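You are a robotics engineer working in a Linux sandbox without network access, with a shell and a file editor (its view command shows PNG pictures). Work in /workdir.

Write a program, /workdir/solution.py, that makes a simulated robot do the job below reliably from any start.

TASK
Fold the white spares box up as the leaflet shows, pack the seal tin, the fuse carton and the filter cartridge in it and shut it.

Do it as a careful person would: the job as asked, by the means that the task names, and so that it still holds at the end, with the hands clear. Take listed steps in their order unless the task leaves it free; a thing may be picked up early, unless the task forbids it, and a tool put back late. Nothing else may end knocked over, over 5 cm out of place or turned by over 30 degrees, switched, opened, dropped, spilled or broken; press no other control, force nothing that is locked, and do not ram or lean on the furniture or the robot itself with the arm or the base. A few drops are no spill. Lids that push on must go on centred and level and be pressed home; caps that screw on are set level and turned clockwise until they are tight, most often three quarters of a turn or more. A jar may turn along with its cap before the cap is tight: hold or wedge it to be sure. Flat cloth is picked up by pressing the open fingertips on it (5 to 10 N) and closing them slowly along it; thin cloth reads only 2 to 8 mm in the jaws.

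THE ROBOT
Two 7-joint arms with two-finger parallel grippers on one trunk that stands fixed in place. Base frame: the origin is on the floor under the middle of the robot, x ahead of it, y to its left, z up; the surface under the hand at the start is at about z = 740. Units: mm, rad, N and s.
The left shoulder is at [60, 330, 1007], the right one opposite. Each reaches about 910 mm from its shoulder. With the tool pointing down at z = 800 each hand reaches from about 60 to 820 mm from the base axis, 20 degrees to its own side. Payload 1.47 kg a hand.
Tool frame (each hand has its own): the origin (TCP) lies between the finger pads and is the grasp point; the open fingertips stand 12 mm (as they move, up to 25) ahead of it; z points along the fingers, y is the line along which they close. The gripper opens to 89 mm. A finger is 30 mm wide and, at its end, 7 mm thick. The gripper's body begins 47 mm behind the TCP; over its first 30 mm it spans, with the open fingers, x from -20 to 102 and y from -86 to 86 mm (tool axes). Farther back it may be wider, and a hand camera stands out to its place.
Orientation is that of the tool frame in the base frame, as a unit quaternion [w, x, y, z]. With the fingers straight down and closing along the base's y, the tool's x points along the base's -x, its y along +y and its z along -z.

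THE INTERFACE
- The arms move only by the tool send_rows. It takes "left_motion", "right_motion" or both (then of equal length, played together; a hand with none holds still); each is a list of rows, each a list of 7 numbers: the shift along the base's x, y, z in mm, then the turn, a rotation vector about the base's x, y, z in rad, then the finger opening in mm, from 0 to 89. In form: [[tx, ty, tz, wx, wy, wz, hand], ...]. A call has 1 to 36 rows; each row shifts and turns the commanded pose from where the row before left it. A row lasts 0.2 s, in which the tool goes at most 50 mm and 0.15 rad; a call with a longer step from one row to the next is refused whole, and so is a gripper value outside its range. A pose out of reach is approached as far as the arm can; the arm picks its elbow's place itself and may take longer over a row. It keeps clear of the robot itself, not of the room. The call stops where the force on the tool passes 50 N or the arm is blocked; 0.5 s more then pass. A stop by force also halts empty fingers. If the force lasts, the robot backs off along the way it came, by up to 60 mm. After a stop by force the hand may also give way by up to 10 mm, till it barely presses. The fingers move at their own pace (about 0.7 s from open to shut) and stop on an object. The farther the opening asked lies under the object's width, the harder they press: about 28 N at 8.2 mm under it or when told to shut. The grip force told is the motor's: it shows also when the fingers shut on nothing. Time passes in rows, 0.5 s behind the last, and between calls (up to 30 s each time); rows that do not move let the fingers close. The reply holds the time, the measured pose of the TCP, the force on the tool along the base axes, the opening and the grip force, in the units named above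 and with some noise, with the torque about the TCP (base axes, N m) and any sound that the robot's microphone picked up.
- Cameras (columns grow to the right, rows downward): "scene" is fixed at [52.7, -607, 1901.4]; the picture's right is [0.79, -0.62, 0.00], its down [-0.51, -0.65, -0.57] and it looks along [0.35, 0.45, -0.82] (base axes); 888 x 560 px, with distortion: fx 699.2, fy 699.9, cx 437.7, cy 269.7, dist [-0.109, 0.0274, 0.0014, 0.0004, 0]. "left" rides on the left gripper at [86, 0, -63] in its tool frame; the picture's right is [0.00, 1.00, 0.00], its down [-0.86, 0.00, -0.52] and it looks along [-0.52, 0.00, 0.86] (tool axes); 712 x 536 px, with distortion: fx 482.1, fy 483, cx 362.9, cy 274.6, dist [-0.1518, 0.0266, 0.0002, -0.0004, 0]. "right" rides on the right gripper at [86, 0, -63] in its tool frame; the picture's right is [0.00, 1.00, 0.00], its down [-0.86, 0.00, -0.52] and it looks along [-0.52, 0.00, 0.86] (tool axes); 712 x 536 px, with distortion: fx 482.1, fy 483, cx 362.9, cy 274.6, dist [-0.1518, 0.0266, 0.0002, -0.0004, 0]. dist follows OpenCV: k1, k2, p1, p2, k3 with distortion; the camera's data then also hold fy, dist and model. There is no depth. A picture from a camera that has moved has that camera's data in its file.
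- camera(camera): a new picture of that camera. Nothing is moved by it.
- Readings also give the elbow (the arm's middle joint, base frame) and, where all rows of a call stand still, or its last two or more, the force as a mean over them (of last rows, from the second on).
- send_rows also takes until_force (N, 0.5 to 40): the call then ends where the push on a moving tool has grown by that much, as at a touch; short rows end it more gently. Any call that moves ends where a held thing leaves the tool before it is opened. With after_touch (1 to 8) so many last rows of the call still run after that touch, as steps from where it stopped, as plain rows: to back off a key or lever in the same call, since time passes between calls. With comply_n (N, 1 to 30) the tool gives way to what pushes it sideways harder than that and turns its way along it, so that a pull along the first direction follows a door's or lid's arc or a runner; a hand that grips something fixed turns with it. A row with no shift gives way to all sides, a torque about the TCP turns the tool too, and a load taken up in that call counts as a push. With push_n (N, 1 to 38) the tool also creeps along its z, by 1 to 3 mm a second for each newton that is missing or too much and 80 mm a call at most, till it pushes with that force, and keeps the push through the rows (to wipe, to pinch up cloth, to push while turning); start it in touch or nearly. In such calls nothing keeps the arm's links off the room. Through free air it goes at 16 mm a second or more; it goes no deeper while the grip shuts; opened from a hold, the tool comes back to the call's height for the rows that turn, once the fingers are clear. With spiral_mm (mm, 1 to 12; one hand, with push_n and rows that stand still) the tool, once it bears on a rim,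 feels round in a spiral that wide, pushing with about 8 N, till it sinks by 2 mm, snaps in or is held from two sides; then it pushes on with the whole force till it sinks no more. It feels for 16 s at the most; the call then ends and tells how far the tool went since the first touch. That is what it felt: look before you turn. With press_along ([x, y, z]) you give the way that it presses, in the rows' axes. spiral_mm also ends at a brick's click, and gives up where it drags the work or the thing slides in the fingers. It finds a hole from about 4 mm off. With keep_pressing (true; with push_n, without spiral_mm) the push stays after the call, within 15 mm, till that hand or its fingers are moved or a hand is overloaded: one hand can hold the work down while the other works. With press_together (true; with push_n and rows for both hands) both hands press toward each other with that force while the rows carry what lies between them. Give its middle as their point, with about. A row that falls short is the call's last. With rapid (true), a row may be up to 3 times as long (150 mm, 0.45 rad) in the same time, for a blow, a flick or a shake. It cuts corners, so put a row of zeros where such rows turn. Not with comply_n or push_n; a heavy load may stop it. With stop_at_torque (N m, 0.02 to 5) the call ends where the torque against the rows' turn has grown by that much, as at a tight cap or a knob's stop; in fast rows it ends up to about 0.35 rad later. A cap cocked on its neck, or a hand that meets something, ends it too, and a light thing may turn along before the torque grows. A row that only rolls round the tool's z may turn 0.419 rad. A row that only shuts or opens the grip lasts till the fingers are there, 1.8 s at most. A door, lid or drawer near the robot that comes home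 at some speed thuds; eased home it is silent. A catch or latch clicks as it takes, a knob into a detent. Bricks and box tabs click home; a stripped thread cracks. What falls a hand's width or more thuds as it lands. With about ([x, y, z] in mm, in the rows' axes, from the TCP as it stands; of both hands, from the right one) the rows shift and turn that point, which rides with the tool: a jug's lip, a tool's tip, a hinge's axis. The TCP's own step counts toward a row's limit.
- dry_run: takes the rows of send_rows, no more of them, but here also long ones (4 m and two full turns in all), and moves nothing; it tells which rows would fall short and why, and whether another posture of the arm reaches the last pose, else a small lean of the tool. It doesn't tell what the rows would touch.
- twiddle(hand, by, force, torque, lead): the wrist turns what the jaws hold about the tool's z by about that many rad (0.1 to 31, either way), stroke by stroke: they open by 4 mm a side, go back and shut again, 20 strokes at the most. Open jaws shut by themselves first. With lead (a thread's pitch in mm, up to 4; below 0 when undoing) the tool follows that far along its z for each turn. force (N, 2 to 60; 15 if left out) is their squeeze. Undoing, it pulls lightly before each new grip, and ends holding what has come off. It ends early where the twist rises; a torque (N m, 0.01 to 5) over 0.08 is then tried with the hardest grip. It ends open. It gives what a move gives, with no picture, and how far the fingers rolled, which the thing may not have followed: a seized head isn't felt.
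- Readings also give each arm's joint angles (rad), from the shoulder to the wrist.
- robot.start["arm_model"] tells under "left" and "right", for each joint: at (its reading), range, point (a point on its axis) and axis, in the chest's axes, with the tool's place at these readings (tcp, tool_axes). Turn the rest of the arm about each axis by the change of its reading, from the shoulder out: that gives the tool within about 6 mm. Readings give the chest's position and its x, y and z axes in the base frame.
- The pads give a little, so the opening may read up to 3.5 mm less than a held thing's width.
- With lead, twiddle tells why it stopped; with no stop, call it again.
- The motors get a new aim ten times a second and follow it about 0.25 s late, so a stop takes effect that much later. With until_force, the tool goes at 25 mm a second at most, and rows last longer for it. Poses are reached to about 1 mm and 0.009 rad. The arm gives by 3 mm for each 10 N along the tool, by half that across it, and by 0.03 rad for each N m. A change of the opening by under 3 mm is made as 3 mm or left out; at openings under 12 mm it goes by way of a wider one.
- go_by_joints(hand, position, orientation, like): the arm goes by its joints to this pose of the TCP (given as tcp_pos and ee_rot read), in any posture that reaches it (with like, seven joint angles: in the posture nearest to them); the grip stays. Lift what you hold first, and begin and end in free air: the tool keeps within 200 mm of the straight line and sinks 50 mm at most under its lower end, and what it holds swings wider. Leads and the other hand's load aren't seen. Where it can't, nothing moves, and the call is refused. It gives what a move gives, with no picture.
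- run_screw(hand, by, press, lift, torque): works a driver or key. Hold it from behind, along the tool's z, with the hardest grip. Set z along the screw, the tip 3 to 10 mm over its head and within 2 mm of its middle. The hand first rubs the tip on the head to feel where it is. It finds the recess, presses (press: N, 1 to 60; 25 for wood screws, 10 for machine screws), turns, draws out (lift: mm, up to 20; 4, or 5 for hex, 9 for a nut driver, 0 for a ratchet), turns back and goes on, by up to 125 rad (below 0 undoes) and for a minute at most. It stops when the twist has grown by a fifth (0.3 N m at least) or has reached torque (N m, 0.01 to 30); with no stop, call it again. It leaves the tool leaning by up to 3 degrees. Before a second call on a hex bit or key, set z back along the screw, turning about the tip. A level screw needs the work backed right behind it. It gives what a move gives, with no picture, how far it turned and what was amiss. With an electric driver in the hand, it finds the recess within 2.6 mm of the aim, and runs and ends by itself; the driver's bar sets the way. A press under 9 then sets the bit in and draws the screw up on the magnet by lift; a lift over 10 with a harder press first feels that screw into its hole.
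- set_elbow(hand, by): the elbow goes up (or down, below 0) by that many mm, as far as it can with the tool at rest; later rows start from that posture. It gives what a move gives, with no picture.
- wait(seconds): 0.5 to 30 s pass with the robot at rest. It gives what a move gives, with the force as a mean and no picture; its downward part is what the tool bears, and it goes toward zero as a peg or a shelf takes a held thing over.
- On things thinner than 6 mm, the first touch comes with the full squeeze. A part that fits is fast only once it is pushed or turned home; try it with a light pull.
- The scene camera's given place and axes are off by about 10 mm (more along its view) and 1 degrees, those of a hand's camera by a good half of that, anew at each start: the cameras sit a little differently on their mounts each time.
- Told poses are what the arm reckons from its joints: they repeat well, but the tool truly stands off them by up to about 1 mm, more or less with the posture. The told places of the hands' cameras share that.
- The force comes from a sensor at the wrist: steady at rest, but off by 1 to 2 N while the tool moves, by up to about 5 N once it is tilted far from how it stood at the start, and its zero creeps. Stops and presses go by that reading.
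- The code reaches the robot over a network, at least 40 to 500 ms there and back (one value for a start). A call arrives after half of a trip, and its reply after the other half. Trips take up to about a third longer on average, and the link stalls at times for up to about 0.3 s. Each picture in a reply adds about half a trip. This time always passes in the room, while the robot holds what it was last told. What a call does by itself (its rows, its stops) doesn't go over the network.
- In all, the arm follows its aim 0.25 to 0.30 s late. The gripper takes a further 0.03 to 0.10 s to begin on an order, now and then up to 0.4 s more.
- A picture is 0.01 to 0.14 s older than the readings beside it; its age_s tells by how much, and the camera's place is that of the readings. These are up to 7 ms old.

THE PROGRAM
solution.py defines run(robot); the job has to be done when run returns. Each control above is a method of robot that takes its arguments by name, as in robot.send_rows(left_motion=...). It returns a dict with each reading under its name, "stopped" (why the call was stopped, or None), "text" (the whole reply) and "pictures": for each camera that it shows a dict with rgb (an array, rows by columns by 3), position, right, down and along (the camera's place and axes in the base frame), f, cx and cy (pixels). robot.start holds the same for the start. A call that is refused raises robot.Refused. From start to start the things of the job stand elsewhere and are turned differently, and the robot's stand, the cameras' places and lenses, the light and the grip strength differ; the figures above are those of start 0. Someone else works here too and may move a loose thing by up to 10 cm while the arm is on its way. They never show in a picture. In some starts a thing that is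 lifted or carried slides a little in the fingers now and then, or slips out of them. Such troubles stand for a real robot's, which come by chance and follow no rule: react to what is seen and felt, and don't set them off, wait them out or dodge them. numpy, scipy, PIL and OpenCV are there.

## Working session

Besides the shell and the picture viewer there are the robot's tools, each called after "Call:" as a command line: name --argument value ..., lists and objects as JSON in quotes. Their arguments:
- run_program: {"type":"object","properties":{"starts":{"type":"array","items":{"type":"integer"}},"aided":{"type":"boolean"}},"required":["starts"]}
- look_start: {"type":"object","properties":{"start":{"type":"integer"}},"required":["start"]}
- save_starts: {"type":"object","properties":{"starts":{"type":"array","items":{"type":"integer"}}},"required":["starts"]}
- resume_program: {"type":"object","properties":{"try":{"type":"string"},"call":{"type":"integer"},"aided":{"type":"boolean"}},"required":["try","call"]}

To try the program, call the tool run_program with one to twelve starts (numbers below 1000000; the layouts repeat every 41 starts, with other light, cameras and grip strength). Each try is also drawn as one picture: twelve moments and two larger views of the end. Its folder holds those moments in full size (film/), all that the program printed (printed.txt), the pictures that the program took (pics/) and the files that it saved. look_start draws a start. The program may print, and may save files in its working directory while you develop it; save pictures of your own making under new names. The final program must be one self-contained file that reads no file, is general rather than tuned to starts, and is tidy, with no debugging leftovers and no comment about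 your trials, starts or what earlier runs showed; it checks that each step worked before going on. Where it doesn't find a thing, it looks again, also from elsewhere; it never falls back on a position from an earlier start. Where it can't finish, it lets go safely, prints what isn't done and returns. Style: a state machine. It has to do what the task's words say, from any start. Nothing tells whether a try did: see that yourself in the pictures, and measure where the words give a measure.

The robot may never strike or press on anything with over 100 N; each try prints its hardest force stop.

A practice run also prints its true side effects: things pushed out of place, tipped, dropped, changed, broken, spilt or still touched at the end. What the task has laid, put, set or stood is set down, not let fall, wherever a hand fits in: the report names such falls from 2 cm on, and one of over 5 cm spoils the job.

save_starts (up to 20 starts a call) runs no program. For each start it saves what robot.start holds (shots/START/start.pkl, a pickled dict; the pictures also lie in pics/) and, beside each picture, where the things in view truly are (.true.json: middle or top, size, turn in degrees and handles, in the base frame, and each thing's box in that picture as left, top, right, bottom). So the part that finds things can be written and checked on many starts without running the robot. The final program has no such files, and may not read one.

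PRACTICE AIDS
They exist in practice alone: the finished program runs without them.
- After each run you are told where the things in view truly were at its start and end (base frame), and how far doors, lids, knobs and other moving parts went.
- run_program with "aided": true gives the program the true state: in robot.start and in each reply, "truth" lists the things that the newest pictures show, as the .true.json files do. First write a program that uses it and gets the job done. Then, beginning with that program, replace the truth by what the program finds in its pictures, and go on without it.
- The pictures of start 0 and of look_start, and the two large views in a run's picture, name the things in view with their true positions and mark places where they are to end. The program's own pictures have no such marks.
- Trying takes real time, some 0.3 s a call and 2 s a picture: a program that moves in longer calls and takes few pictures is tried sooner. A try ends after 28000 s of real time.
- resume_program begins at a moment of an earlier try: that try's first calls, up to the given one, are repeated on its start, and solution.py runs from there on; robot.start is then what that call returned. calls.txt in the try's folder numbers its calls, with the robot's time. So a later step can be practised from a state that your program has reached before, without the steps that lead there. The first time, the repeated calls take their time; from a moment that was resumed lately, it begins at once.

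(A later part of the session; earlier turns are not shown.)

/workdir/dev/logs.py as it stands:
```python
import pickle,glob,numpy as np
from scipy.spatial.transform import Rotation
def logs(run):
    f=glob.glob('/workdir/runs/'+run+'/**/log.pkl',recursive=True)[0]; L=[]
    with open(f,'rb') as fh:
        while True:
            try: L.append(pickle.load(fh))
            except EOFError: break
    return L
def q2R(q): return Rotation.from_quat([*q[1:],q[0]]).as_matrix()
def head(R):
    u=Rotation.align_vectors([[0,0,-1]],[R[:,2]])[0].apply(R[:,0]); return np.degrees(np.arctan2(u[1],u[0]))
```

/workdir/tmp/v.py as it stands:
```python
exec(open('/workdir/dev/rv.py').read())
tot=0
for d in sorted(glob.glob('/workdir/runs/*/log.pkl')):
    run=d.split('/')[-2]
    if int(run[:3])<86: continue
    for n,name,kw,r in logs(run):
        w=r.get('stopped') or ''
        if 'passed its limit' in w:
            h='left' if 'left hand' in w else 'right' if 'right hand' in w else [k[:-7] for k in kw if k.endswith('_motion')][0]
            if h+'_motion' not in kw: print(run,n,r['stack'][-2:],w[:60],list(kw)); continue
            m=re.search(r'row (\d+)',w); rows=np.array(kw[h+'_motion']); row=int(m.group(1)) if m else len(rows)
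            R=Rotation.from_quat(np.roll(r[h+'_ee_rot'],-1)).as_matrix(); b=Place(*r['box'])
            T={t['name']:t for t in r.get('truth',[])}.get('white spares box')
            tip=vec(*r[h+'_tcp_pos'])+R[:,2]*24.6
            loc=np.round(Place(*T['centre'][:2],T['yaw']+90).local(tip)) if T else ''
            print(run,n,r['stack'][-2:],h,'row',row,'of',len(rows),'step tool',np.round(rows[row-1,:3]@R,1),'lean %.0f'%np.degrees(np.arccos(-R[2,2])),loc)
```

Call:
run_program --starts '[883,505,841,862,864,867,869,878,881,884,890,875]' --aided true

```text
start 883: the program ran to its end; ended at 675 s after 390 calls; force stops 0; side effects: none; picture: runs/107_start883/film.png
truly, at the start (base frame, mm): white spares box middle [522.0, 235.0, 741.0], turned -76.0 degrees; seal tin middle [445.0, 22.0, 750.0], turned 89.0 degrees; white spares box inside top [523.0, 235.0, 743.0], turned -76.0 degrees; fuse carton middle [370.0, 33.0, 750.0], turned -85.0 degrees; filter cartridge middle [557.0, 28.0, 750.0], turned -153.0 degrees; white spares box right front ear middle [458.0, 109.0, 741.0], turned to -0.0 degrees (shut 90.0, open 0.0); white spares box left front ear middle [406.0, 316.0, 741.0], turned to -0.0 degrees (shut 90.0, open 0.0); white spares box left side middle [495.0, 339.0, 741.0], turned to -0.0 degrees (shut 90.0, open 0.0); white spares box right side middle [548.0, 131.0, 741.0], turned to -0.0 degrees (shut 90.0, open 0.0); white spares box front wall middle [432.0, 212.0, 741.0], turned to -0.0 degrees (shut 90.0, open 0.0); white spares box wall top middle [404.0, 205.0, 741.0], turned to -0.0 degrees (shut 90.0, open 0.0); white spares box inner wall middle [376.0, 198.0, 741.0], turned to -0.0 degrees (shut 90.0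, open 0.0); worn seal middle [472.0, 488.0, 745.0], turned 90.0 degrees; white spares box left back ear middle [585.0, 361.0, 741.0], turned to 0.0 degrees (shut 90.0, open 0.0); knurled piston nut middle [542.0, 613.0, 872.0], turned -90.0 degrees; follower plate middle [542.0, 613.0, 858.0], turned 90.0 degrees
truly, at the end (base frame, mm): white spares box middle [467.0, 21.0, 741.0], turned 0.0 degrees; grease tub middle [282.0, -420.0, 764.0], turned -90.0 degrees; oil bottle middle [282.0, -568.0, 785.0], turned -90.0 degrees; care caddy middle [462.0, -545.0, 750.0], turned -90.0 degrees; purple nozzle brush middle [282.0, -675.0, 793.0], turned -90.0 degrees
truly, parts that move: white spares box right front ear turns from 90 (shut) to 0 (open) degrees: -0 at the start, -25.4 to 153.4 on the way, 89.6 at the end; white spares box left front ear turns from 90 (shut) to 0 (open) degrees: -0 at the start, -23.7 to 154.6 on the way, 89.6 at the end; white spares box left side turns from 90 (shut) to 0 (open) degrees: -0 at the start, -0 to 145.7 on the way, 89.3 at the end; white spares box right side turns from 90 (shut) to 0 (open) degrees: -0 at the start, -0.1 to 146.4 on the way, 89.3 at the end; white spares box front wall turns from 90 (shut) to 0 (open) degrees: -0 at the start, -0.1 to 90.6 on the way, 89.4 at the end; white spares box wall top turns from 90 (shut) to 0 (open) degrees: -0 at the start, -0.2 to 90.1 on the way, 86.1 at the end; white spares box inner wall turns from 90 (shut) to 0 (open) degrees: -0 at the start, -0 to 123.9 on the way, 93.1 at the end; white spares box left back ear turns from 90 (shut) to 0 (open) degrees: 0 at the start, -23.6 to 164.6 on the way, 89.4 at the end
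The box is folded, packed and shut.

start 505: the program ran to its end; ended at 788 s after 350 calls; force stops 0; side effects: none; picture: runs/107_start505/film.png
truly, at the start (base frame, mm): white spares box middle [384.0, -74.0, 741.0], turned -61.0 degrees; seal tin middle [591.0, -199.0, 750.0], turned -12.0 degrees; white spares box inside top [385.0, -73.0, 743.0], turned -61.0 degrees; fuse carton middle [484.0, -237.0, 750.0], turned 165.0 degrees; filter cartridge middle [428.0, -306.0, 750.0], turned -173.0 degrees; white spares box lid middle [541.0, 13.0, 741.0], turned to -0.0 degrees (shut 90.0, open 0.0); white spares box right lid wing middle [590.0, -70.0, 741.0], turned to 0.0 degrees (shut 90.0, open 0.0); white spares box back wall middle [465.0, -29.0, 741.0], turned to -0.0 degrees (shut 90.0, open 0.0); white spares box right back ear middle [516.0, -123.0, 741.0], turned to 0.0 degrees (shut 90.0, open 0.0); white spares box lid flap middle [613.0, 53.0, 741.0], turned to 0.0 degrees (shut 90.0, open 0.0); white spares box left lid wing middle [497.0, 98.0, 741.0], turned to 0.0 degrees (shut 90.0, open 0.0); white spares box left back ear middle [412.0, 64.0, 741.0], turned to 0.0 degrees (shut 90.0, open 0.0); white spares box right side middle [436.0, -168.0, 741.0], turned to -0.0 degrees (shut 90.0, open 0.0); white spares box left side middle [332.0, 20.0, 741.0], turned to -0.0 degrees (shut 90.0, open 0.0); white spares box front wall middle [303.0, -119.0, 741.0], turned to -0.0 degrees (shut 90.0, open 0.0); white spares box right front ear middle [355.0, -212.0, 741.0], turned to -0.0 degrees (shut 90.0, open 0.0)
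truly, at the end (base frame, mm): white spares box middle [465.0, -69.0, 741.0], turned 1.0 degrees; white spares box inside top [465.0, -68.0, 743.0], turned 1.0 degrees; worn seal middle [422.0, 288.0, 745.0], turned 90.0 degrees; grease tub middle [232.0, -620.0, 764.0], turned -90.0 degrees; white spares box wall top middle [466.0, -133.0, 793.0], turned to 83.9 degrees (shut 90.0, open 0.0)
truly, parts that move: white spares box lid turns from 90 (shut) to 0 (open) degrees: -0 at the start, -0.1 to 92.3 on the way, 92.3 at the end; white spares box right lid wing turns from 90 (shut) to 0 (open) degrees: 0 at the start, 0 to 172 on the way, 99.5 at the end; white spares box back wall turns from 90 (shut) to 0 (open) degrees: -0 at the start, -0.6 to 90.5 on the way, 87.5 at the end; white spares box right back ear turns from 90 (shut) to 0 (open) degrees: 0 at the start, -24.3 to 162.8 on the way, 89.5 at the end; white spares box lid flap turns from 90 (shut) to 0 (open) degrees: 0 at the start, 0 to 101.1 on the way, 86.3 at the end; white spares box left lid wing turns from 90 (shut) to 0 (open) degrees: 0 at the start, 0 to 172 on the way, 97.5 at the end; white spares box left back ear turns from 90 (shut) to 0 (open) degrees: 0 at the start, -23.1 to 162.4 on the way, 89.5 at the end; white spares box right side turns from 90 (shut) to 0 (open) degrees: -0 at the start, -0 to 146 on the way, 90.3 at the end
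The box is folded, packed and shut.

start 841: the program ran to its end; ended at 751 s after 357 calls; force stops 1, the hardest at 50 N; side effects: none; picture: runs/107_start841/film.png
truly, at the start (base frame, mm): white spares box middle [385.0, 100.0, 741.0], turned -88.0 degrees; seal tin middle [424.0, -128.0, 750.0], turned -60.0 degrees; white spares box inside top [387.0, 100.0, 743.0], turned -88.0 degrees; fuse carton middle [331.0, -146.0, 750.0], turned -96.0 degrees; filter cartridge middle [520.0, -154.0, 750.0], turned 75.0 degrees; white spares box left back ear middle [473.0, 211.0, 741.0], turned to 0.0 degrees (shut 90.0, open 0.0); white spares box back wall middle [478.0, 104.0, 741.0], turned to -0.0 degrees (shut 90.0, open 0.0); white spares box left side middle [381.0, 207.0, 741.0], turned to -0.0 degrees (shut 90.0, open 0.0); white spares box left lid wing middle [564.0, 204.0, 741.0], turned to 0.0 degrees (shut 90.0, open 0.0); white spares box lid middle [565.0, 108.0, 741.0], turned to -0.0 degrees (shut 90.0, open 0.0); white spares box front wall middle [293.0, 96.0, 741.0], turned to -0.0 degrees (shut 90.0, open 0.0); white spares box left front ear middle [289.0, 203.0, 741.0], turned to -0.0 degrees (shut 90.0, open 0.0); white spares box right back ear middle [481.0, -3.0, 741.0], turned to 0.0 degrees (shut 90.0, open 0.0); white spares box right side middle [390.0, -7.0, 741.0], turned to -0.0 degrees (shut 90.0, open 0.0); worn seal middle [422.0, 338.0, 745.0], turned 90.0 degrees; white spares box wall top middle [264.0, 95.0, 741.0], turned to -0.0 degrees (shut 90.0, open 0.0)
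truly, at the end (base frame, mm): white spares box middle [457.0, -20.0, 741.0], turned 1.0 degrees; knurled piston nut middle [492.0, 463.0, 872.0], turned -90.0 degrees; follower plate middle [492.0, 463.0, 858.0], turned 90.0 degrees; new seal middle [492.0, 463.0, 847.0], turned 90.0 degrees; guide ring middle [492.0, 463.0, 834.0], turned 90.0 degrees; new seal middle [492.0, 463.0, 820.0], turned 90.0 degrees; worn seal middle [422.0, 338.0, 745.0], turned 90.0 degrees; worn seal middle [512.0, 338.0, 745.0], turned 90.0 degrees; grease tub middle [232.0, -570.0, 764.0], turned -90.0 degrees; scrap tray middle [492.0, 603.0, 754.0], turned -90.0 degrees; care caddy middle [412.0, -695.0, 750.0], turned -90.0 degrees
truly, parts that move: white spares box left back ear turns from 90 (shut) to 0 (open) degrees: 0 at the start, -27.1 to 162.3 on the way, 89.4 at the end; white spares box back wall turns from 90 (shut) to 0 (open) degrees: -0 at the start, -0.6 to 90.5 on the way, 87.6 at the end; white spares box left side turns from 90 (shut) to 0 (open) degrees: -0 at the start, -0 to 146.9 on the way, 89.4 at the end; white spares box left lid wing turns from 90 (shut) to 0 (open) degrees: 0 at the start, 0 to 172 on the way, 97.5 at the end; white spares box lid turns from 90 (shut) to 0 (open) degrees: -0 at the start, -0.2 to 92.5 on the way, 92.5 at the end; white spares box front wall turns from 90 (shut) to 0 (open) degrees: -0 at the start, -0.1 to 90.5 on the way, 89.4 at the end; white spares box left front ear turns from 90 (shut) to 0 (open) degrees: -0 at the start, -27.1 to 154.4 on the way, 89.6 at the end; white spares box right back ear turns from 90 (shut) to 0 (open) degrees: 0 at the start, -25.3 to 164.2 on the way, 89.5 at the end
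The box is folded, packed and shut.

start 862: the program ran to its end; ended at 622 s after 316 calls; force stops 0; side effects: none; picture: runs/107_start862/film.png
truly, at the start (base frame, mm): white spares box middle [456.0, 159.0, 741.0], turned -104.0 degrees; seal tin middle [355.0, -111.0, 750.0], turned -165.0 degrees; white spares box inside top [457.0, 158.0, 743.0], turned -104.0 degrees; fuse carton middle [629.0, -131.0, 750.0], turned 78.0 degrees; filter cartridge middle [553.0, -98.0, 750.0], turned -35.0 degrees; white spares box left back ear middle [571.0, 240.0, 741.0], turned to 0.0 degrees (shut 90.0, open 0.0); white spares box back wall middle [545.0, 136.0, 741.0], turned to -0.0 degrees (shut 90.0, open 0.0); white spares box left side middle [482.0, 262.0, 741.0], turned to -0.0 degrees (shut 90.0, open 0.0); white spares box left lid wing middle [656.0, 207.0, 741.0], turned to 0.0 degrees (shut 90.0, open 0.0); white spares box lid middle [629.0, 115.0, 741.0], turned to -0.0 degrees (shut 90.0, open 0.0); white spares box right back ear middle [518.0, 32.0, 741.0], turned to 0.0 degrees (shut 90.0, open 0.0); white spares box left front ear middle [392.0, 285.0, 741.0], turned to -0.0 degrees (shut 90.0, open 0.0); white spares box front wall middle [366.0, 181.0, 741.0], turned to -0.0 degrees (shut 90.0, open 0.0); white spares box right side middle [429.0, 55.0, 741.0], turned to -0.0 degrees (shut 90.0, open 0.0); white spares box right lid wing middle [609.0, 21.0, 741.0], turned to 0.0 degrees (shut 90.0, open 0.0); white spares box lid flap middle [709.0, 95.0, 741.0], turned to 0.0 degrees (shut 90.0, open 0.0)
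truly, at the end (base frame, mm): white spares box middle [470.0, 20.0, 741.0], turned 0.0 degrees; knurled piston nut middle [542.0, 563.0, 872.0], turned -90.0 degrees; follower plate middle [542.0, 563.0, 858.0], turned 90.0 degrees; new seal middle [542.0, 563.0, 847.0], turned 90.0 degrees; guide ring middle [542.0, 563.0, 834.0], turned 90.0 degrees; grease tub middle [282.0, -470.0, 764.0], turned -90.0 degrees; new seal middle [542.0, 563.0, 820.0], turned 90.0 degrees; worn seal middle [472.0, 438.0, 745.0], turned 90.0 degrees; care caddy middle [462.0, -595.0, 750.0], turned -90.0 degrees; oil bottle middle [282.0, -618.0, 785.0], turned -90.0 degrees; worn seal middle [562.0, 438.0, 745.0], turned 90.0 degrees
truly, parts that move: white spares box left back ear turns from 90 (shut) to 0 (open) degrees: 0 at the start, -26.5 to 161.3 on the way, 89.4 at the end; white spares box back wall turns from 90 (shut) to 0 (open) degrees: -0 at the start, -0.5 to 90.5 on the way, 87.6 at the end; white spares box left side turns from 90 (shut) to 0 (open) degrees: -0 at the start, -0 to 146.7 on the way, 89.4 at the end; white spares box left lid wing turns from 90 (shut) to 0 (open) degrees: 0 at the start, -0.1 to 172 on the way, 97.5 at the end; white spares box lid turns from 90 (shut) to 0 (open) degrees: -0 at the start, -0.1 to 92.6 on the way, 92.6 at the end; white spares box right back ear turns from 90 (shut) to 0 (open) degrees: 0 at the start, -22.6 to 163.7 on the way, 89.5 at the end; white spares box left front ear turns from 90 (shut) to 0 (open) degrees: -0 at the start, -26.5 to 153.2 on the way, 89.6 at the end; white spares box front wall turns from 90 (shut) to 0 (open) degrees: -0 at the start, -0.1 to 90.5 on the way, 89.4 at the end
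The box is folded, packed and shut.

start 864: the program ran to its end; ended at 857 s after 447 calls; force stops 0; side effects: none; picture: runs/107_start864/film.png
truly, at the start (base frame, mm): white spares box middle [635.0, 233.0, 741.0], turned 113.0 degrees; seal tin middle [485.0, -15.0, 750.0], turned -65.0 degrees; white spares box inside top [633.0, 233.0, 743.0], turned 113.0 degrees; fuse carton middle [530.0, -113.0, 750.0], turned -30.0 degrees; filter cartridge middle [660.0, -119.0, 750.0], turned -80.0 degrees; white spares box right lid wing middle [430.0, 251.0, 741.0], turned to 0.0 degrees (shut 90.0, open 0.0); white spares box right back ear middle [509.0, 297.0, 741.0], turned to 0.0 degrees (shut 90.0, open 0.0); white spares box lid middle [470.0, 164.0, 741.0], turned to -0.0 degrees (shut 90.0, open 0.0); white spares box lid flap middle [394.0, 132.0, 741.0], turned to 0.0 degrees (shut 90.0, open 0.0); white spares box back wall middle [550.0, 198.0, 741.0], turned to -0.0 degrees (shut 90.0, open 0.0); white spares box right side middle [593.0, 332.0, 741.0], turned to -0.0 degrees (shut 90.0, open 0.0); worn seal middle [522.0, 438.0, 745.0], turned 90.0 degrees; white spares box left lid wing middle [504.0, 74.0, 741.0], turned to 0.0 degrees (shut 90.0, open 0.0); white spares box left back ear middle [592.0, 99.0, 741.0], turned to 0.0 degrees (shut 90.0, open 0.0); knurled piston nut middle [592.0, 563.0, 872.0], turned -90.0 degrees; follower plate middle [592.0, 563.0, 858.0], turned 90.0 degrees
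truly, at the end (base frame, mm): white spares box middle [505.0, 21.0, 741.0], turned -1.0 degrees; grease tub middle [332.0, -470.0, 764.0], turned -90.0 degrees; follower plate middle [592.0, 563.0, 858.0], turned 90.0 degrees; new seal middle [592.0, 563.0, 847.0], turned 90.0 degrees; guide ring middle [592.0, 563.0, 834.0], turned 90.0 degrees; new seal middle [592.0, 563.0, 820.0], turned 90.0 degrees; oil bottle middle [332.0, -618.0, 785.0], turned -90.0 degrees; worn seal middle [522.0, 438.0, 745.0], turned 90.0 degrees; care caddy middle [512.0, -595.0, 750.0], turned -90.0 degrees; worn seal middle [612.0, 438.0, 745.0], turned 90.0 degrees
truly, parts that move: white spares box right lid wing turns from 90 (shut) to 0 (open) degrees: 0 at the start, -0.1 to 172 on the way, 99.2 at the end; white spares box right back ear turns from 90 (shut) to 0 (open) degrees: 0 at the start, -23.2 to 162.3 on the way, 89.4 at the end; white spares box lid turns from 90 (shut) to 0 (open) degrees: -0 at the start, -0.2 to 92.4 on the way, 92.4 at the end; white spares box lid flap turns from 90 (shut) to 0 (open) degrees: 0 at the start, -0.1 to 99.7 on the way, 86 at the end; white spares box back wall turns from 90 (shut) to 0 (open) degrees: -0 at the start, -0.6 to 90.5 on the way, 87.5 at the end; white spares box right side turns from 90 (shut) to 0 (open) degrees: -0 at the start, -0.1 to 145.5 on the way, 89.4 at the end; white spares box left lid wing turns from 90 (shut) to 0 (open) degrees: 0 at the start, 0 to 172 on the way, 97.2 at the end; white spares box left back ear turns from 90 (shut) to 0 (open) degrees: 0 at the start, -24.6 to 163.1 on the way, 89.5 at the end
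The box is folded, packed and shut.

start 867: the program ran to its end; ended at 632 s after 348 calls; force stops 0; side effects: none; picture: runs/107_start867/film.png
truly, at the start (base frame, mm): white spares box middle [564.0, 133.0, 741.0], turned -105.0 degrees; seal tin middle [361.0, -179.0, 750.0], turned 114.0 degrees; white spares box inside top [566.0, 132.0, 743.0], turned -105.0 degrees; fuse carton middle [483.0, -184.0, 750.0], turned -169.0 degrees; filter cartridge middle [531.0, -260.0, 750.0], turned 1.0 degrees; white spares box front wall middle [475.0, 156.0, 741.0], turned to -0.0 degrees (shut 90.0, open 0.0); white spares box wall top middle [447.0, 163.0, 741.0], turned to -0.0 degrees (shut 90.0, open 0.0); white spares box inner wall middle [419.0, 171.0, 741.0], turned to -0.0 degrees (shut 90.0, open 0.0); white spares box right front ear middle [447.0, 53.0, 741.0], turned to -0.0 degrees (shut 90.0, open 0.0); white spares box right side middle [537.0, 29.0, 741.0], turned to -0.0 degrees (shut 90.0, open 0.0); white spares box left front ear middle [501.0, 260.0, 741.0], turned to -0.0 degrees (shut 90.0, open 0.0); white spares box left side middle [591.0, 236.0, 741.0], turned to -0.0 degrees (shut 90.0, open 0.0); white spares box back wall middle [653.0, 109.0, 741.0], turned to -0.0 degrees (shut 90.0, open 0.0); white spares box right back ear middle [626.0, 6.0, 741.0], turned to 0.0 degrees (shut 90.0, open 0.0); worn seal middle [472.0, 338.0, 745.0], turned 90.0 degrees; white spares box left back ear middle [680.0, 213.0, 741.0], turned to 0.0 degrees (shut 90.0, open 0.0)
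truly, at the end (base frame, mm): white spares box middle [466.0, -19.0, 741.0], turned 0.0 degrees; white spares box inside top [466.0, -17.0, 743.0], turned 0.0 degrees; knurled piston nut middle [542.0, 463.0, 872.0], turned -90.0 degrees; follower plate middle [542.0, 463.0, 858.0], turned 90.0 degrees; new seal middle [542.0, 463.0, 847.0], turned 90.0 degrees; guide ring middle [542.0, 463.0, 834.0], turned 90.0 degrees; new seal middle [542.0, 463.0, 820.0], turned 90.0 degrees; worn seal middle [472.0, 338.0, 745.0], turned 90.0 degrees; grease tub middle [282.0, -570.0, 764.0], turned -90.0 degrees; worn seal middle [562.0, 338.0, 745.0], turned 90.0 degrees; scrap tray middle [542.0, 603.0, 754.0], turned -90.0 degrees; care caddy middle [462.0, -695.0, 750.0], turned -90.0 degrees
truly, parts that move: white spares box front wall turns from 90 (shut) to 0 (open) degrees: -0 at the start, -0.1 to 90.5 on the way, 89.4 at the end; white spares box wall top turns from 90 (shut) to 0 (open) degrees: -0 at the start, -0 to 91 on the way, 88.9 at the end; white spares box inner wall turns from 90 (shut) to 0 (open) degrees: -0 at the start, -0 to 110.6 on the way, 90.5 at the end; white spares box right front ear turns from 90 (shut) to 0 (open) degrees: -0 at the start, -22.3 to 156 on the way, 89.6 at the end; white spares box right side turns from 90 (shut) to 0 (open) degrees: -0 at the start, -0.1 to 145.3 on the way, 90.5 at the end; white spares box left front ear turns from 90 (shut) to 0 (open) degrees: -0 at the start, -28 to 152.7 on the way, 89.6 at the end; white spares box left side turns from 90 (shut) to 0 (open) degrees: -0 at the start, -0 to 147.2 on the way, 89.3 at the end; white spares box back wall turns from 90 (shut) to 0 (open) degrees: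 -0 at the start, -0.3 to 90.5 on the way, 87.5 at the end
The box is folded, packed and shut.

start 869: the program ran to its end; ended at 707 s after 360 calls; force stops 0; side effects: none; picture: runs/107_start869/film.png
truly, at the start (base frame, mm): white spares box middle [552.0, 152.0, 741.0], turned -106.0 degrees; seal tin middle [343.0, 33.0, 750.0], turned 160.0 degrees; white spares box inside top [553.0, 152.0, 743.0], turned -106.0 degrees; fuse carton middle [537.0, -150.0, 750.0], turned -18.0 degrees; filter cartridge middle [439.0, -26.0, 750.0], turned 116.0 degrees; white spares box inner wall middle [408.0, 193.0, 741.0], turned to -0.0 degrees (shut 90.0, open 0.0); white spares box wall top middle [435.0, 185.0, 741.0], turned to -0.0 degrees (shut 90.0, open 0.0); white spares box front wall middle [463.0, 177.0, 741.0], turned to -0.0 degrees (shut 90.0, open 0.0); white spares box left front ear middle [492.0, 281.0, 741.0], turned to -0.0 degrees (shut 90.0, open 0.0); worn seal middle [422.0, 388.0, 745.0], turned 90.0 degrees; white spares box left side middle [581.0, 256.0, 741.0], turned to -0.0 degrees (shut 90.0, open 0.0); knurled piston nut middle [492.0, 513.0, 872.0], turned -90.0 degrees; worn seal middle [512.0, 388.0, 745.0], turned 90.0 degrees; white spares box right front ear middle [434.0, 75.0, 741.0], turned to -0.0 degrees (shut 90.0, open 0.0); follower plate middle [492.0, 513.0, 858.0], turned 90.0 degrees; new seal middle [492.0, 513.0, 847.0], turned 90.0 degrees
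truly, at the end (base frame, mm): white spares box middle [460.0, 20.0, 741.0], turned 0.0 degrees; knurled piston nut middle [492.0, 513.0, 872.0], turned -90.0 degrees; follower plate middle [492.0, 513.0, 858.0], turned 90.0 degrees; new seal middle [492.0, 513.0, 847.0], turned 90.0 degrees; guide ring middle [492.0, 513.0, 834.0], turned 90.0 degrees; new seal middle [492.0, 513.0, 820.0], turned 90.0 degrees; worn seal middle [422.0, 388.0, 745.0], turned 90.0 degrees; grease tub middle [232.0, -520.0, 764.0], turned -90.0 degrees; worn seal middle [512.0, 388.0, 745.0], turned 90.0 degrees; care caddy middle [412.0, -645.0, 750.0], turned -90.0 degrees; oil bottle middle [232.0, -668.0, 785.0], turned -90.0 degrees; scrap tray middle [492.0, 653.0, 754.0], turned -90.0 degrees
truly, parts that move: white spares box inner wall turns from 90 (shut) to 0 (open) degrees: -0 at the start, -0 to 110.6 on the way, 97.1 at the end; white spares box wall top turns from 90 (shut) to 0 (open) degrees: -0 at the start, -0 to 83.8 on the way, 83.1 at the end; white spares box front wall turns from 90 (shut) to 0 (open) degrees: -0 at the start, -0.1 to 90.5 on the way, 89.5 at the end; white spares box left front ear turns from 90 (shut) to 0 (open) degrees: -0 at the start, -26.3 to 153.9 on the way, 89.6 at the end; white spares box left side turns from 90 (shut) to 0 (open) degrees: -0 at the start, -0 to 146.6 on the way, 89.2 at the end; white spares box right front ear turns from 90 (shut) to 0 (open) degrees: -0 at the start, -24.8 to 154.3 on the way, 89.6 at the end; white spares box right side turns from 90 (shut) to 0 (open) degrees: -0 at the start, -0.1 to 146.2 on the way, 89.5 at the end; white spares box back wall turns from 90 (shut) to 0 (open) degrees: -0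 at the start, -0.2 to 90.5 on the way, 87.5 at the end
The box is folded, packed and shut.

start 878: the program ran to its end; ended at 715 s after 367 calls; force stops 0; side effects: none; picture: runs/107_start878/film.png
truly, at the start (base frame, mm): white spares box middle [484.0, 144.0, 741.0], turned -72.0 degrees; seal tin middle [492.0, -67.0, 750.0], turned 102.0 degrees; white spares box inside top [485.0, 145.0, 743.0], turned -72.0 degrees; fuse carton middle [338.0, -28.0, 750.0], turned -45.0 degrees; filter cartridge middle [581.0, -60.0, 750.0], turned 153.0 degrees; knurled piston nut middle [492.0, 513.0, 872.0], turned -90.0 degrees; follower plate middle [492.0, 513.0, 858.0], turned 90.0 degrees; new seal middle [492.0, 513.0, 847.0], turned 90.0 degrees; guide ring middle [492.0, 513.0, 834.0], turned 90.0 degrees; new seal middle [492.0, 513.0, 820.0], turned 90.0 degrees; white spares box left side middle [451.0, 246.0, 741.0], turned to -0.0 degrees (shut 90.0, open 0.0); worn seal middle [512.0, 388.0, 745.0], turned 90.0 degrees; white spares box left back ear middle [539.0, 274.0, 741.0], turned to 0.0 degrees (shut 90.0, open 0.0); worn seal middle [422.0, 388.0, 745.0], turned 90.0 degrees; white spares box right front ear middle [428.0, 14.0, 741.0], turned to -0.0 degrees (shut 90.0, open 0.0); white spares box left front ear middle [363.0, 218.0, 741.0], turned to -0.0 degrees (shut 90.0, open 0.0)
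truly, at the end (base frame, mm): white spares box middle [474.0, 25.0, 741.0], turned 0.0 degrees; knurled piston nut middle [492.0, 513.0, 872.0], turned -90.0 degrees; follower plate middle [492.0, 513.0, 858.0], turned 90.0 degrees; new seal middle [492.0, 513.0, 847.0], turned 90.0 degrees; guide ring middle [492.0, 513.0, 834.0], turned 90.0 degrees; new seal middle [492.0, 513.0, 820.0], turned 90.0 degrees; worn seal middle [422.0, 388.0, 745.0], turned 90.0 degrees; grease tub middle [232.0, -520.0, 764.0], turned -90.0 degrees; worn seal middle [512.0, 388.0, 745.0], turned 90.0 degrees; care caddy middle [412.0, -645.0, 750.0], turned -90.0 degrees; oil bottle middle [232.0, -668.0, 785.0], turned -90.0 degrees; scrap tray middle [492.0, 653.0, 754.0], turned -90.0 degrees
truly, parts that move: white spares box left side turns from 90 (shut) to 0 (open) degrees: -0 at the start, -0 to 145.9 on the way, 89.2 at the end; white spares box left back ear turns from 90 (shut) to 0 (open) degrees: 0 at the start, -24.3 to 165.4 on the way, 89.5 at the end; white spares box right front ear turns from 90 (shut) to 0 (open) degrees: -0 at the start, -26.3 to 153.5 on the way, 89.6 at the end; white spares box left front ear turns from 90 (shut) to 0 (open) degrees: -0 at the start, -24.3 to 154.1 on the way, 89.6 at the end; white spares box front wall turns from 90 (shut) to 0 (open) degrees: -0 at the start, -0.1 to 90.5 on the way, 89.6 at the end; white spares box wall top turns from 90 (shut) to 0 (open) degrees: -0 at the start, -0 to 82.6 on the way, 82 at the end; white spares box back wall turns from 90 (shut) to 0 (open) degrees: -0 at the start, -0.4 to 90.5 on the way, 87.5 at the end; white spares box left lid wing turns from 90 (shut) to 0 (open) degrees: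 0 at the start, 0 to 172 on the way, 97.4 at the end
The box is folded, packed and shut.

start 881: the program ran to its end; ended at 796 s after 417 calls; force stops 1, the hardest at 50 N; side effects: none; picture: runs/107_start881/film.png
truly, at the start (base frame, mm): white spares box middle [580.0, 123.0, 741.0], turned 66.0 degrees; seal tin middle [670.0, -108.0, 750.0], turned -144.0 degrees; white spares box inside top [578.0, 124.0, 743.0], turned 66.0 degrees; fuse carton middle [466.0, -79.0, 750.0], turned -24.0 degrees; filter cartridge middle [434.0, -173.0, 750.0], turned -100.0 degrees; white spares box lid middle [416.0, 197.0, 741.0], turned to -0.0 degrees (shut 90.0, open 0.0); white spares box back wall middle [496.0, 161.0, 741.0], turned to -0.0 degrees (shut 90.0, open 0.0); white spares box left lid wing middle [374.0, 110.0, 741.0], turned to 0.0 degrees (shut 90.0, open 0.0); white spares box lid flap middle [341.0, 230.0, 741.0], turned to 0.0 degrees (shut 90.0, open 0.0); white spares box right lid wing middle [453.0, 285.0, 741.0], turned to 0.0 degrees (shut 90.0, open 0.0); white spares box left back ear middle [452.0, 63.0, 741.0], turned to 0.0 degrees (shut 90.0, open 0.0); white spares box right back ear middle [540.0, 258.0, 741.0], turned to 0.0 degrees (shut 90.0, open 0.0); white spares box left side middle [536.0, 25.0, 741.0], turned to -0.0 degrees (shut 90.0, open 0.0); white spares box right side middle [624.0, 221.0, 741.0], turned to -0.0 degrees (shut 90.0, open 0.0); worn seal middle [472.0, 388.0, 745.0], turned 90.0 degrees; white spares box left front ear middle [620.0, -12.0, 741.0], turned to -0.0 degrees (shut 90.0, open 0.0)
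truly, at the end (base frame, mm): white spares box middle [466.0, 23.0, 741.0], turned 0.0 degrees; knurled piston nut middle [542.0, 513.0, 872.0], turned -90.0 degrees; follower plate middle [542.0, 513.0, 858.0], turned 90.0 degrees; new seal middle [542.0, 513.0, 847.0], turned 90.0 degrees; guide ring middle [542.0, 513.0, 834.0], turned 90.0 degrees; new seal middle [542.0, 513.0, 820.0], turned 90.0 degrees; grease tub middle [282.0, -520.0, 764.0], turned -90.0 degrees; worn seal middle [472.0, 388.0, 745.0], turned 90.0 degrees; worn seal middle [562.0, 388.0, 745.0], turned 90.0 degrees; care caddy middle [462.0, -645.0, 750.0], turned -90.0 degrees; oil bottle middle [282.0, -668.0, 785.0], turned -90.0 degrees
truly, parts that move: white spares box lid turns from 90 (shut) to 0 (open) degrees: -0 at the start, -0.2 to 92.5 on the way, 92.5 at the end; white spares box back wall turns from 90 (shut) to 0 (open) degrees: -0 at the start, -0.4 to 90.5 on the way, 87.5 at the end; white spares box left lid wing turns from 90 (shut) to 0 (open) degrees: 0 at the start, 0 to 172 on the way, 97.3 at the end; white spares box lid flap turns from 90 (shut) to 0 (open) degrees: 0 at the start, 0 to 102.8 on the way, 87.1 at the end; white spares box right lid wing turns from 90 (shut) to 0 (open) degrees: 0 at the start, 0 to 172 on the way, 97.8 at the end; white spares box left back ear turns from 90 (shut) to 0 (open) degrees: 0 at the start, -23.7 to 164.4 on the way, 89.4 at the end; white spares box right back ear turns from 90 (shut) to 0 (open) degrees: 0 at the start, -23.5 to 163.5 on the way, 89.4 at the end; white spares box left side turns from 90 (shut) to 0 (open) degrees: -0 at the start, -0.1 to 145.7 on the way, 89.8 at the end
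The box is folded, packed and shut.

start 884: the program ran to its end; ended at 715 s after 369 calls; force stops 1, the hardest at 50 N; side effects: none; picture: runs/107_start884/film.png
truly, at the start (base frame, mm): white spares box middle [530.0, 202.0, 741.0], turned -86.0 degrees; seal tin middle [353.0, -115.0, 750.0], turned 120.0 degrees; white spares box inside top [532.0, 202.0, 743.0], turned -86.0 degrees; fuse carton middle [374.0, -40.0, 750.0], turned 7.0 degrees; filter cartridge middle [515.0, -2.0, 750.0], turned 157.0 degrees; white spares box wall top middle [410.0, 193.0, 741.0], turned to -0.0 degrees (shut 90.0, open 0.0); white spares box front wall middle [438.0, 195.0, 741.0], turned to -0.0 degrees (shut 90.0, open 0.0); white spares box inner wall middle [381.0, 191.0, 741.0], turned to -0.0 degrees (shut 90.0, open 0.0); white spares box left front ear middle [431.0, 302.0, 741.0], turned to -0.0 degrees (shut 90.0, open 0.0); white spares box right front ear middle [446.0, 88.0, 741.0], turned to -0.0 degrees (shut 90.0, open 0.0); white spares box left side middle [523.0, 308.0, 741.0], turned to -0.0 degrees (shut 90.0, open 0.0); white spares box right side middle [538.0, 95.0, 741.0], turned to -0.0 degrees (shut 90.0, open 0.0); white spares box back wall middle [623.0, 208.0, 741.0], turned to -0.0 degrees (shut 90.0, open 0.0); white spares box left back ear middle [615.0, 315.0, 741.0], turned to 0.0 degrees (shut 90.0, open 0.0); worn seal middle [472.0, 438.0, 745.0], turned 90.0 degrees; white spares box right back ear middle [629.0, 101.0, 741.0], turned to 0.0 degrees (shut 90.0, open 0.0)
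truly, at the end (base frame, mm): white spares box middle [457.0, -27.0, 741.0], turned 0.0 degrees; white spares box inside top [457.0, -25.0, 743.0], turned 0.0 degrees; knurled piston nut middle [542.0, 563.0, 872.0], turned -90.0 degrees; follower plate middle [542.0, 562.0, 858.0], turned 90.0 degrees; new seal middle [542.0, 562.0, 847.0], turned 90.0 degrees; guide ring middle [542.0, 562.0, 834.0], turned 90.0 degrees; grease tub middle [282.0, -470.0, 764.0], turned -90.0 degrees; new seal middle [542.0, 562.0, 820.0], turned 90.0 degrees; worn seal middle [472.0, 438.0, 745.0], turned 90.0 degrees; care caddy middle [462.0, -595.0, 750.0], turned -90.0 degrees; oil bottle middle [282.0, -618.0, 785.0], turned -90.0 degrees; worn seal middle [562.0, 438.0, 745.0], turned 90.0 degrees
truly, parts that move: white spares box wall top turns from 90 (shut) to 0 (open) degrees: -0 at the start, -0 to 97.9 on the way, 88.7 at the end; white spares box front wall turns from 90 (shut) to 0 (open) degrees: -0 at the start, -0.1 to 90.5 on the way, 89.4 at the end; white spares box inner wall turns from 90 (shut) to 0 (open) degrees: -0 at the start, -0.1 to 109.9 on the way, 90.7 at the end; white spares box left front ear turns from 90 (shut) to 0 (open) degrees: -0 at the start, -25.7 to 153.7 on the way, 89.6 at the end; white spares box right front ear turns from 90 (shut) to 0 (open) degrees: -0 at the start, -24 to 155.2 on the way, 89.6 at the end; white spares box left side turns from 90 (shut) to 0 (open) degrees: -0 at the start, -0 to 146.4 on the way, 89.3 at the end; white spares box right side turns from 90 (shut) to 0 (open) degrees: -0 at the start, -0.1 to 145.8 on the way, 90 at the end; white spares box back wall turns from 90 (shut) to 0 (open) degrees: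 -0 at the start, -0.8 to 90.5 on the way, 87.5 at the end
The box is folded, packed and shut.

start 890: the program ran to its end; ended at 628 s after 337 calls; force stops 0; side effects: none; picture: runs/107_start890/film.png
truly, at the start (base frame, mm): white spares box middle [490.0, 116.0, 741.0], turned -72.0 degrees; seal tin middle [606.0, -88.0, 750.0], turned -31.0 degrees; white spares box inside top [492.0, 116.0, 743.0], turned -72.0 degrees; fuse carton middle [472.0, -134.0, 750.0], turned -1.0 degrees; filter cartridge middle [528.0, -67.0, 750.0], turned 17.0 degrees; white spares box left side middle [457.0, 218.0, 741.0], turned to -0.0 degrees (shut 90.0, open 0.0); white spares box left front ear middle [369.0, 189.0, 741.0], turned to -0.0 degrees (shut 90.0, open 0.0); white spares box front wall middle [403.0, 87.0, 741.0], turned to -0.0 degrees (shut 90.0, open 0.0); white spares box wall top middle [375.0, 78.0, 741.0], turned to -0.0 degrees (shut 90.0, open 0.0); white spares box left back ear middle [544.0, 246.0, 741.0], turned to 0.0 degrees (shut 90.0, open 0.0); white spares box inner wall middle [348.0, 69.0, 741.0], turned to -0.0 degrees (shut 90.0, open 0.0); white spares box back wall middle [578.0, 145.0, 741.0], turned to -0.0 degrees (shut 90.0, open 0.0); white spares box right side middle [524.0, 14.0, 741.0], turned to -0.0 degrees (shut 90.0, open 0.0); white spares box right front ear middle [436.0, -15.0, 741.0], turned to -0.0 degrees (shut 90.0, open 0.0); white spares box left lid wing middle [634.0, 264.0, 741.0], turned to 0.0 degrees (shut 90.0, open 0.0); white spares box right back ear middle [611.0, 43.0, 741.0], turned to 0.0 degrees (shut 90.0, open 0.0)
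truly, at the end (base frame, mm): white spares box middle [468.0, 20.0, 741.0], turned 0.0 degrees; grease tub middle [282.0, -470.0, 764.0], turned -90.0 degrees; care caddy middle [462.0, -595.0, 750.0], turned -90.0 degrees; oil bottle middle [282.0, -618.0, 785.0], turned -90.0 degrees
truly, parts that move: white spares box left side turns from 90 (shut) to 0 (open) degrees: -0 at the start, -0 to 146.6 on the way, 89.4 at the end; white spares box left front ear turns from 90 (shut) to 0 (open) degrees: -0 at the start, -26.4 to 154.2 on the way, 89.6 at the end; white spares box front wall turns from 90 (shut) to 0 (open) degrees: -0 at the start, -0.1 to 90.5 on the way, 89.4 at the end; white spares box wall top turns from 90 (shut) to 0 (open) degrees: -0 at the start, -0.1 to 97.4 on the way, 91.1 at the end; white spares box left back ear turns from 90 (shut) to 0 (open) degrees: 0 at the start, -26.4 to 163.4 on the way, 89.4 at the end; white spares box inner wall turns from 90 (shut) to 0 (open) degrees: -0 at the start, -0 to 110.3 on the way, 88.1 at the end; white spares box back wall turns from 90 (shut) to 0 (open) degrees: -0 at the start, -0.6 to 90.5 on the way, 87.6 at the end; white spares box right side turns from 90 (shut) to 0 (open) degrees: -0 at the start, -0 to 144.8 on the way, 89.8 at the end
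The box is folded, packed and shut.

start 875: the program ran to its end; ended at 579 s after 318 calls; force stops 0; side effects: none; picture: runs/107_start875/film.png
truly, at the start (base frame, mm): white spares box middle [530.0, 95.0, 741.0], turned -65.0 degrees; seal tin middle [486.0, -126.0, 750.0], turned 81.0 degrees; white spares box inside top [532.0, 95.0, 743.0], turned -65.0 degrees; fuse carton middle [680.0, -90.0, 750.0], turned -43.0 degrees; filter cartridge middle [630.0, -275.0, 750.0], turned 164.0 degrees; white spares box left front ear middle [401.0, 152.0, 741.0], turned to -0.0 degrees (shut 90.0, open 0.0); white spares box left side middle [485.0, 192.0, 741.0], turned to -0.0 degrees (shut 90.0, open 0.0); white spares box front wall middle [447.0, 55.0, 741.0], turned to -0.0 degrees (shut 90.0, open 0.0); white spares box wall top middle [421.0, 43.0, 741.0], turned to -0.0 degrees (shut 90.0, open 0.0); white spares box inner wall middle [395.0, 31.0, 741.0], turned to -0.0 degrees (shut 90.0, open 0.0); white spares box left back ear middle [568.0, 230.0, 741.0], turned to 0.0 degrees (shut 90.0, open 0.0); white spares box right front ear middle [492.0, -42.0, 741.0], turned to -0.0 degrees (shut 90.0, open 0.0); white spares box back wall middle [614.0, 134.0, 741.0], turned to -0.0 degrees (shut 90.0, open 0.0); white spares box right side middle [576.0, -2.0, 741.0], turned to -0.0 degrees (shut 90.0, open 0.0); worn seal middle [572.0, 338.0, 745.0], turned 90.0 degrees; white spares box right back ear middle [659.0, 37.0, 741.0], turned to 0.0 degrees (shut 90.0, open 0.0)
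truly, at the end (base frame, mm): white spares box middle [559.0, -16.0, 741.0], turned 1.0 degrees; knurled piston nut middle [642.0, 463.0, 872.0], turned -90.0 degrees; follower plate middle [642.0, 463.0, 858.0], turned 90.0 degrees; grease tub middle [382.0, -570.0, 764.0], turned -90.0 degrees; new seal middle [642.0, 463.0, 847.0], turned 90.0 degrees; guide ring middle [642.0, 463.0, 834.0], turned 90.0 degrees; new seal middle [642.0, 463.0, 820.0], turned 90.0 degrees; worn seal middle [572.0, 338.0, 745.0], turned 90.0 degrees
truly, parts that move: white spares box left front ear turns from 90 (shut) to 0 (open) degrees: -0 at the start, -15.7 to 155 on the way, 89.6 at the end; white spares box left side turns from 90 (shut) to 0 (open) degrees: -0 at the start, -0 to 142.7 on the way, 89.4 at the end; white spares box front wall turns from 90 (shut) to 0 (open) degrees: -0 at the start, -0.1 to 90.5 on the way, 89.4 at the end; white spares box wall top turns from 90 (shut) to 0 (open) degrees: -0 at the start, -0 to 98.1 on the way, 91.4 at the end; white spares box inner wall turns from 90 (shut) to 0 (open) degrees: -0 at the start, -0.1 to 109.7 on the way, 87.9 at the end; white spares box left back ear turns from 90 (shut) to 0 (open) degrees: 0 at the start, -15.7 to 164.1 on the way, 89.4 at the end; white spares box right front ear turns from 90 (shut) to 0 (open) degrees: -0 at the start, -31.9 to 155.3 on the way, 89.6 at the end; white spares box back wall turns from 90 (shut) to 0 (open) degrees: -0 at the start, -0.6 to 90.5 on the way, 87.6 at the end
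The box is folded, packed and shut.
```

```bash
cd /workdir; cp -r src old/src_107; grep -H "Trouble\|STOP\|TILT" runs/107_*/dbg.txt | cut -c6-200; sed -i 's/<86/<107/' tmp/v.py; python tmp/v.py; for d in runs/107_*; do echo $d $(grep -c '^drag' $d/dbg.txt) $(grep -c '^make_room' $d/dbg.txt) $(grep '^inspect_shut\|^tuck_lid' $d/dbg.txt | cut -c1-130 | tr '\n' ' '); done
```

```text
107_start505/dbg.txt:Trouble in pack: the fingers came down on something
107_start841/dbg.txt:   STOP #24 stopped in row 8 (left hand): the force on the tool passed its limit at 50 N (the readings ['drag', 'slide']
107_start841/dbg.txt:Trouble in drag: the arm was stopped stopped in row 8 (left hand): the force on the tool passed its limit at 50 N (the readings are from after the stop); the commanded pose i
107_start864/dbg.txt:Trouble in inspect_tray: the box is not where it was left
107_start864/dbg.txt:Trouble in inspect_tray: the box is not where it was left
107_start869/dbg.txt:Trouble in make_room: the seal tin is not between the fingers
107_start881/dbg.txt:   STOP #109 stopped in row 13 (right hand): the force on the tool passed its limit at 50 N (the readin ['drag', 'slide']
107_start881/dbg.txt:Trouble in drag: the arm was stopped stopped in row 13 (right hand): the force on the tool passed its limit at 50 N (the readings are from after the stop); the commanded pose
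107_start884/dbg.txt:   STOP #322 stopped in row 8 (left hand): the force on the tool passed its limit at 50 N (the readings ['close_lid', 'bring_lid_over', 'push']
107_start884/dbg.txt:close_lid #322 t628  BW=58 FW=90 lid=6 RBE=88 @457,2,89 TILT1
107_start884/dbg.txt:Trouble in close_lid: the arm was stopped stopped in row 8 (left hand): the force on the tool passed its limit at 50 N (the readings are from after the stop); the commanded p
107_start841 24 ['drag', 'slide'] left row 8 of 24 step tool [ 3.6 -1.  -0. ] lean 0 [  5. 106.   3.]
107_start881 109 ['drag', 'slide'] right row 13 of 21 step tool [-2.4 -4.6 -0. ] lean 0 [ -21. -106.    3.]
107_start884 322 ['bring_lid_over', 'push'] left row 8 of 10 step tool [ -0.1 -10.5  10.3] lean 48 [132.  -1.  78.]
runs/107_start505 2 0 tuck_lid #338 t766 BW=88 lid=92 LF=86 WT=84 @465,-69,91 inspect_shut #345 t778 err 2,-1,-0.3
runs/107_start841 3 0 tuck_lid #345 t732 BW=88 FW=89 LBE=89 LS=89 lid=92 LF=87 RLW=99 @457,-20,91 inspect_shut #352 t743 err -2,1,0.7
runs/107_start862 1 0 tuck_lid #304 t606 BW=88 FW=89 LBE=89 lid=93 LF=87 RLW=99 @470,20,90 inspect_shut #311 t615 err 1,-1,0.5
runs/107_start864 5 2 tuck_lid #435 t840 BW=88 LFE=90 lid=92 LF=86 RBE=89 RLW=99 RS=89 WT=85 @505,21,89 inspect_shut #442 t850 err -1,2,0.7
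runs/107_start867 2 0 tuck_lid #336 t617 BW=88 FW=89 LBE=89 lid=92 LF=87 RLW=98 RS=90 @466,-19,90 inspect_shut #343 t626 err 2,-0,-0.4
runs/107_start869 2 2 tuck_lid #348 t690 BW=88 LFE=90 lid=92 LF=86 RBE=89 RLW=98 WT=83 @460,20,90 inspect_shut #355 t700 err -0,0,0.5
runs/107_start875 1 0 tuck_lid #306 t564 BW=88 FW=89 LBE=89 lid=93 LF=87 RBE=89 RLW=98 @559,-16,91 inspect_shut #313 t573 err -0,1,0.3 RS=89
runs/107_start878 3 1 tuck_lid #355 t698 BW=88 LFE=90 lid=92 LF=86 WT=82 @474,25,90 inspect_shut #362 t708 err -0,0,0.5
runs/107_start881 5 2 tuck_lid #405 t779 BW=88 FW=89 IW=89 LBE=89 lid=92 LF=87 RBE=89 @466,23,90 inspect_shut #412 t788 err -0,-0,-0.4
runs/107_start883 2 3 tuck_lid #378 t661 BW=88 FW=89 LBE=89 lid=92 LF=87 RBE=89 RLW=97 @467,21,90 inspect_shut #385 t669 err -0,1,-0.1
runs/107_start884 2 1 inspect_shut #333 t642 err -0,0,-0.2 BW=49 FW=89 RBE=85 @456,-26,90 tuck_lid #357 t698 BW=88 FW=89 LBE=89 lid=92 LF=87 RLW=98 WT=89 @457,-27,90 inspect_shut #364 t708 err -2,0,0.1
runs/107_start890 2 0 tuck_lid #325 t612 BW=88 FW=89 LBE=89 lid=93 LF=87 @468,20,90 inspect_shut #332 t621 err -0,1,0.7
```

```bash
cd /workdir; sed -n '/^turn_tray/,$p' runs/107_start884/dbg.txt | cut -c1-170; python dev/log.py 107_start884 314 326 both | cut -c1-200; grep -B1 -A3 "not where" runs/107_start864/dbg.txt | cut -c1-150;  grep -B2 -A3 "came down" runs/107_start505/dbg.txt | cut -c1-150
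```

```text
turn_tray #247 t475  IW=91 WT=89 @455,0,90
inspect_lid #252 t480 err -0,1,-0.4 
crease #293 t566  LLW=100 LF=52 RLW=99 RS=89 WT=88 @457,1,90
inspect_lid #300 t579 err 0,1,-0.4 @456,1,90
raise_lid #310 t603  BW=19 LLW=97 RS=90 @457,1,89
inspect_lid #315 t610 err -1,1,0.3 
   STOP #322 stopped in row 8 (left hand): the force on the tool passed its limit at 50 N (the readings ['close_lid', 'bring_lid_over', 'push']
close_lid #322 t628  BW=58 FW=90 lid=6 RBE=88 @457,2,89 TILT1
Trouble in close_lid: the arm was stopped stopped in row 8 (left hand): the force on the tool passed its limit at 50 N (the readings are from after the stop); the command
inspect_shut #333 t642 err -0,0,-0.2 BW=49 FW=89 RBE=85 @456,-26,90
close_lid #343 t673  BW=90 FW=90 LBE=90 lid=55 RBE=90 @457,-26,90
tuck_lid #357 t698  BW=88 FW=89 LBE=89 lid=92 LF=87 RLW=98 WT=89 @457,-27,90
inspect_shut #364 t708 err -2,0,0.1 
The box is folded, packed and shut.
316 t615 bring_lid_over.travel |l 272,0,64 f=-1,-0,0 w0.0 |r -72,0,72 f=0,-1,1 w39.6   | 
317 t616 hold.shift |l 273,0,64 f=-1,-0,-0 w0.0 |r -72,0,58 f=0,-2,1 w39.6   | 
318 t618 hold.press |l 273,0,65 f=-1,-0,-0 w0.0 |r -71,-2,51 f=-3,4,23 w41.6   | FW=90
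319 t619 hold.press |l 273,0,64 f=-1,-0,-0 w0.0 |r -72,-1,51 f=-1,1,23 w41.2   | 
320 t620 hold.press |l 273,0,64 f=-1,-0,-0 w0.0 |r -72,-1,51 f=0,-0,23 w41.2   | FW=89
321 t626 bring_lid_over.push |l 108,-0,143 f=-0,-0,-0 w0.0 |r -73,-1,51 f=-2,-0,23 w41.2   | FW=90 lid=9 TILT2 tin@424,-9,15 cart@458,34,16 cart@493,-10,15
322 t628 bring_lid_over.push |l 132,-3,78 f=-0,-0,-0 w0.0 |r -73,-1,52 f=-1,-2,4 w39.6 STOP  | BW=58 lid=6 RBE=88 @457,2,89 TILT1 tin@425,-8,14 cart@458,35,15 cart@494,-10,14
323 t629 let_go.shift |l 131,-3,78 f=-0,-0,-0 w0.0 |r -73,-1,52 f=-1,-2,4 w39.6   | 
324 t630 let_go.release |l 131,-3,78 f=-0,-0,-0 w0.0 |r -71,-7,73 f=0,-2,1 w39.6   | BW=49 FW=89 lid=5 @457,-14,89 TILT5 tin@424,-25,18 cart@458,18,22 cart@493,-26,18
325 t631 let_go.shift |l 131,-3,78 f=-0,-0,0 w0.0 |r -70,-6,76 f=0,-2,1 w39.6   | cart@493,-27,18
326 t636 back_off.travel |l 416,85,359 f=-1,-1,-0 w88.4 |r -423,75,359 f=0,-2,-1 w88.8   | @456,-26,90 tin@423,-36,13 cart@457,7,13 cart@492,-38,13
inspect_tray #63 t118 err -1,-0,0.2 
Trouble in inspect_tray: the box is not where it was left
inspect_tray #73 t135 err -1,0,0.1 
plan #73 t135  
drag #87 t162  @526,203,-87
inspect_tray #92 t169 err -1,-1,-0.2 
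Trouble in inspect_tray: the box is not where it was left
inspect_tray #102 t185 err -1,0,-0.1 
plan #102 t185  
drag #116 t211  @502,187,-49
pack #199 t448  
pack #204 t460  
Trouble in pack: the fingers came down on something
inspect_tray #214 t477 err 1,-2,0.4 
pack #227 t504  
pack #239 t531  
```

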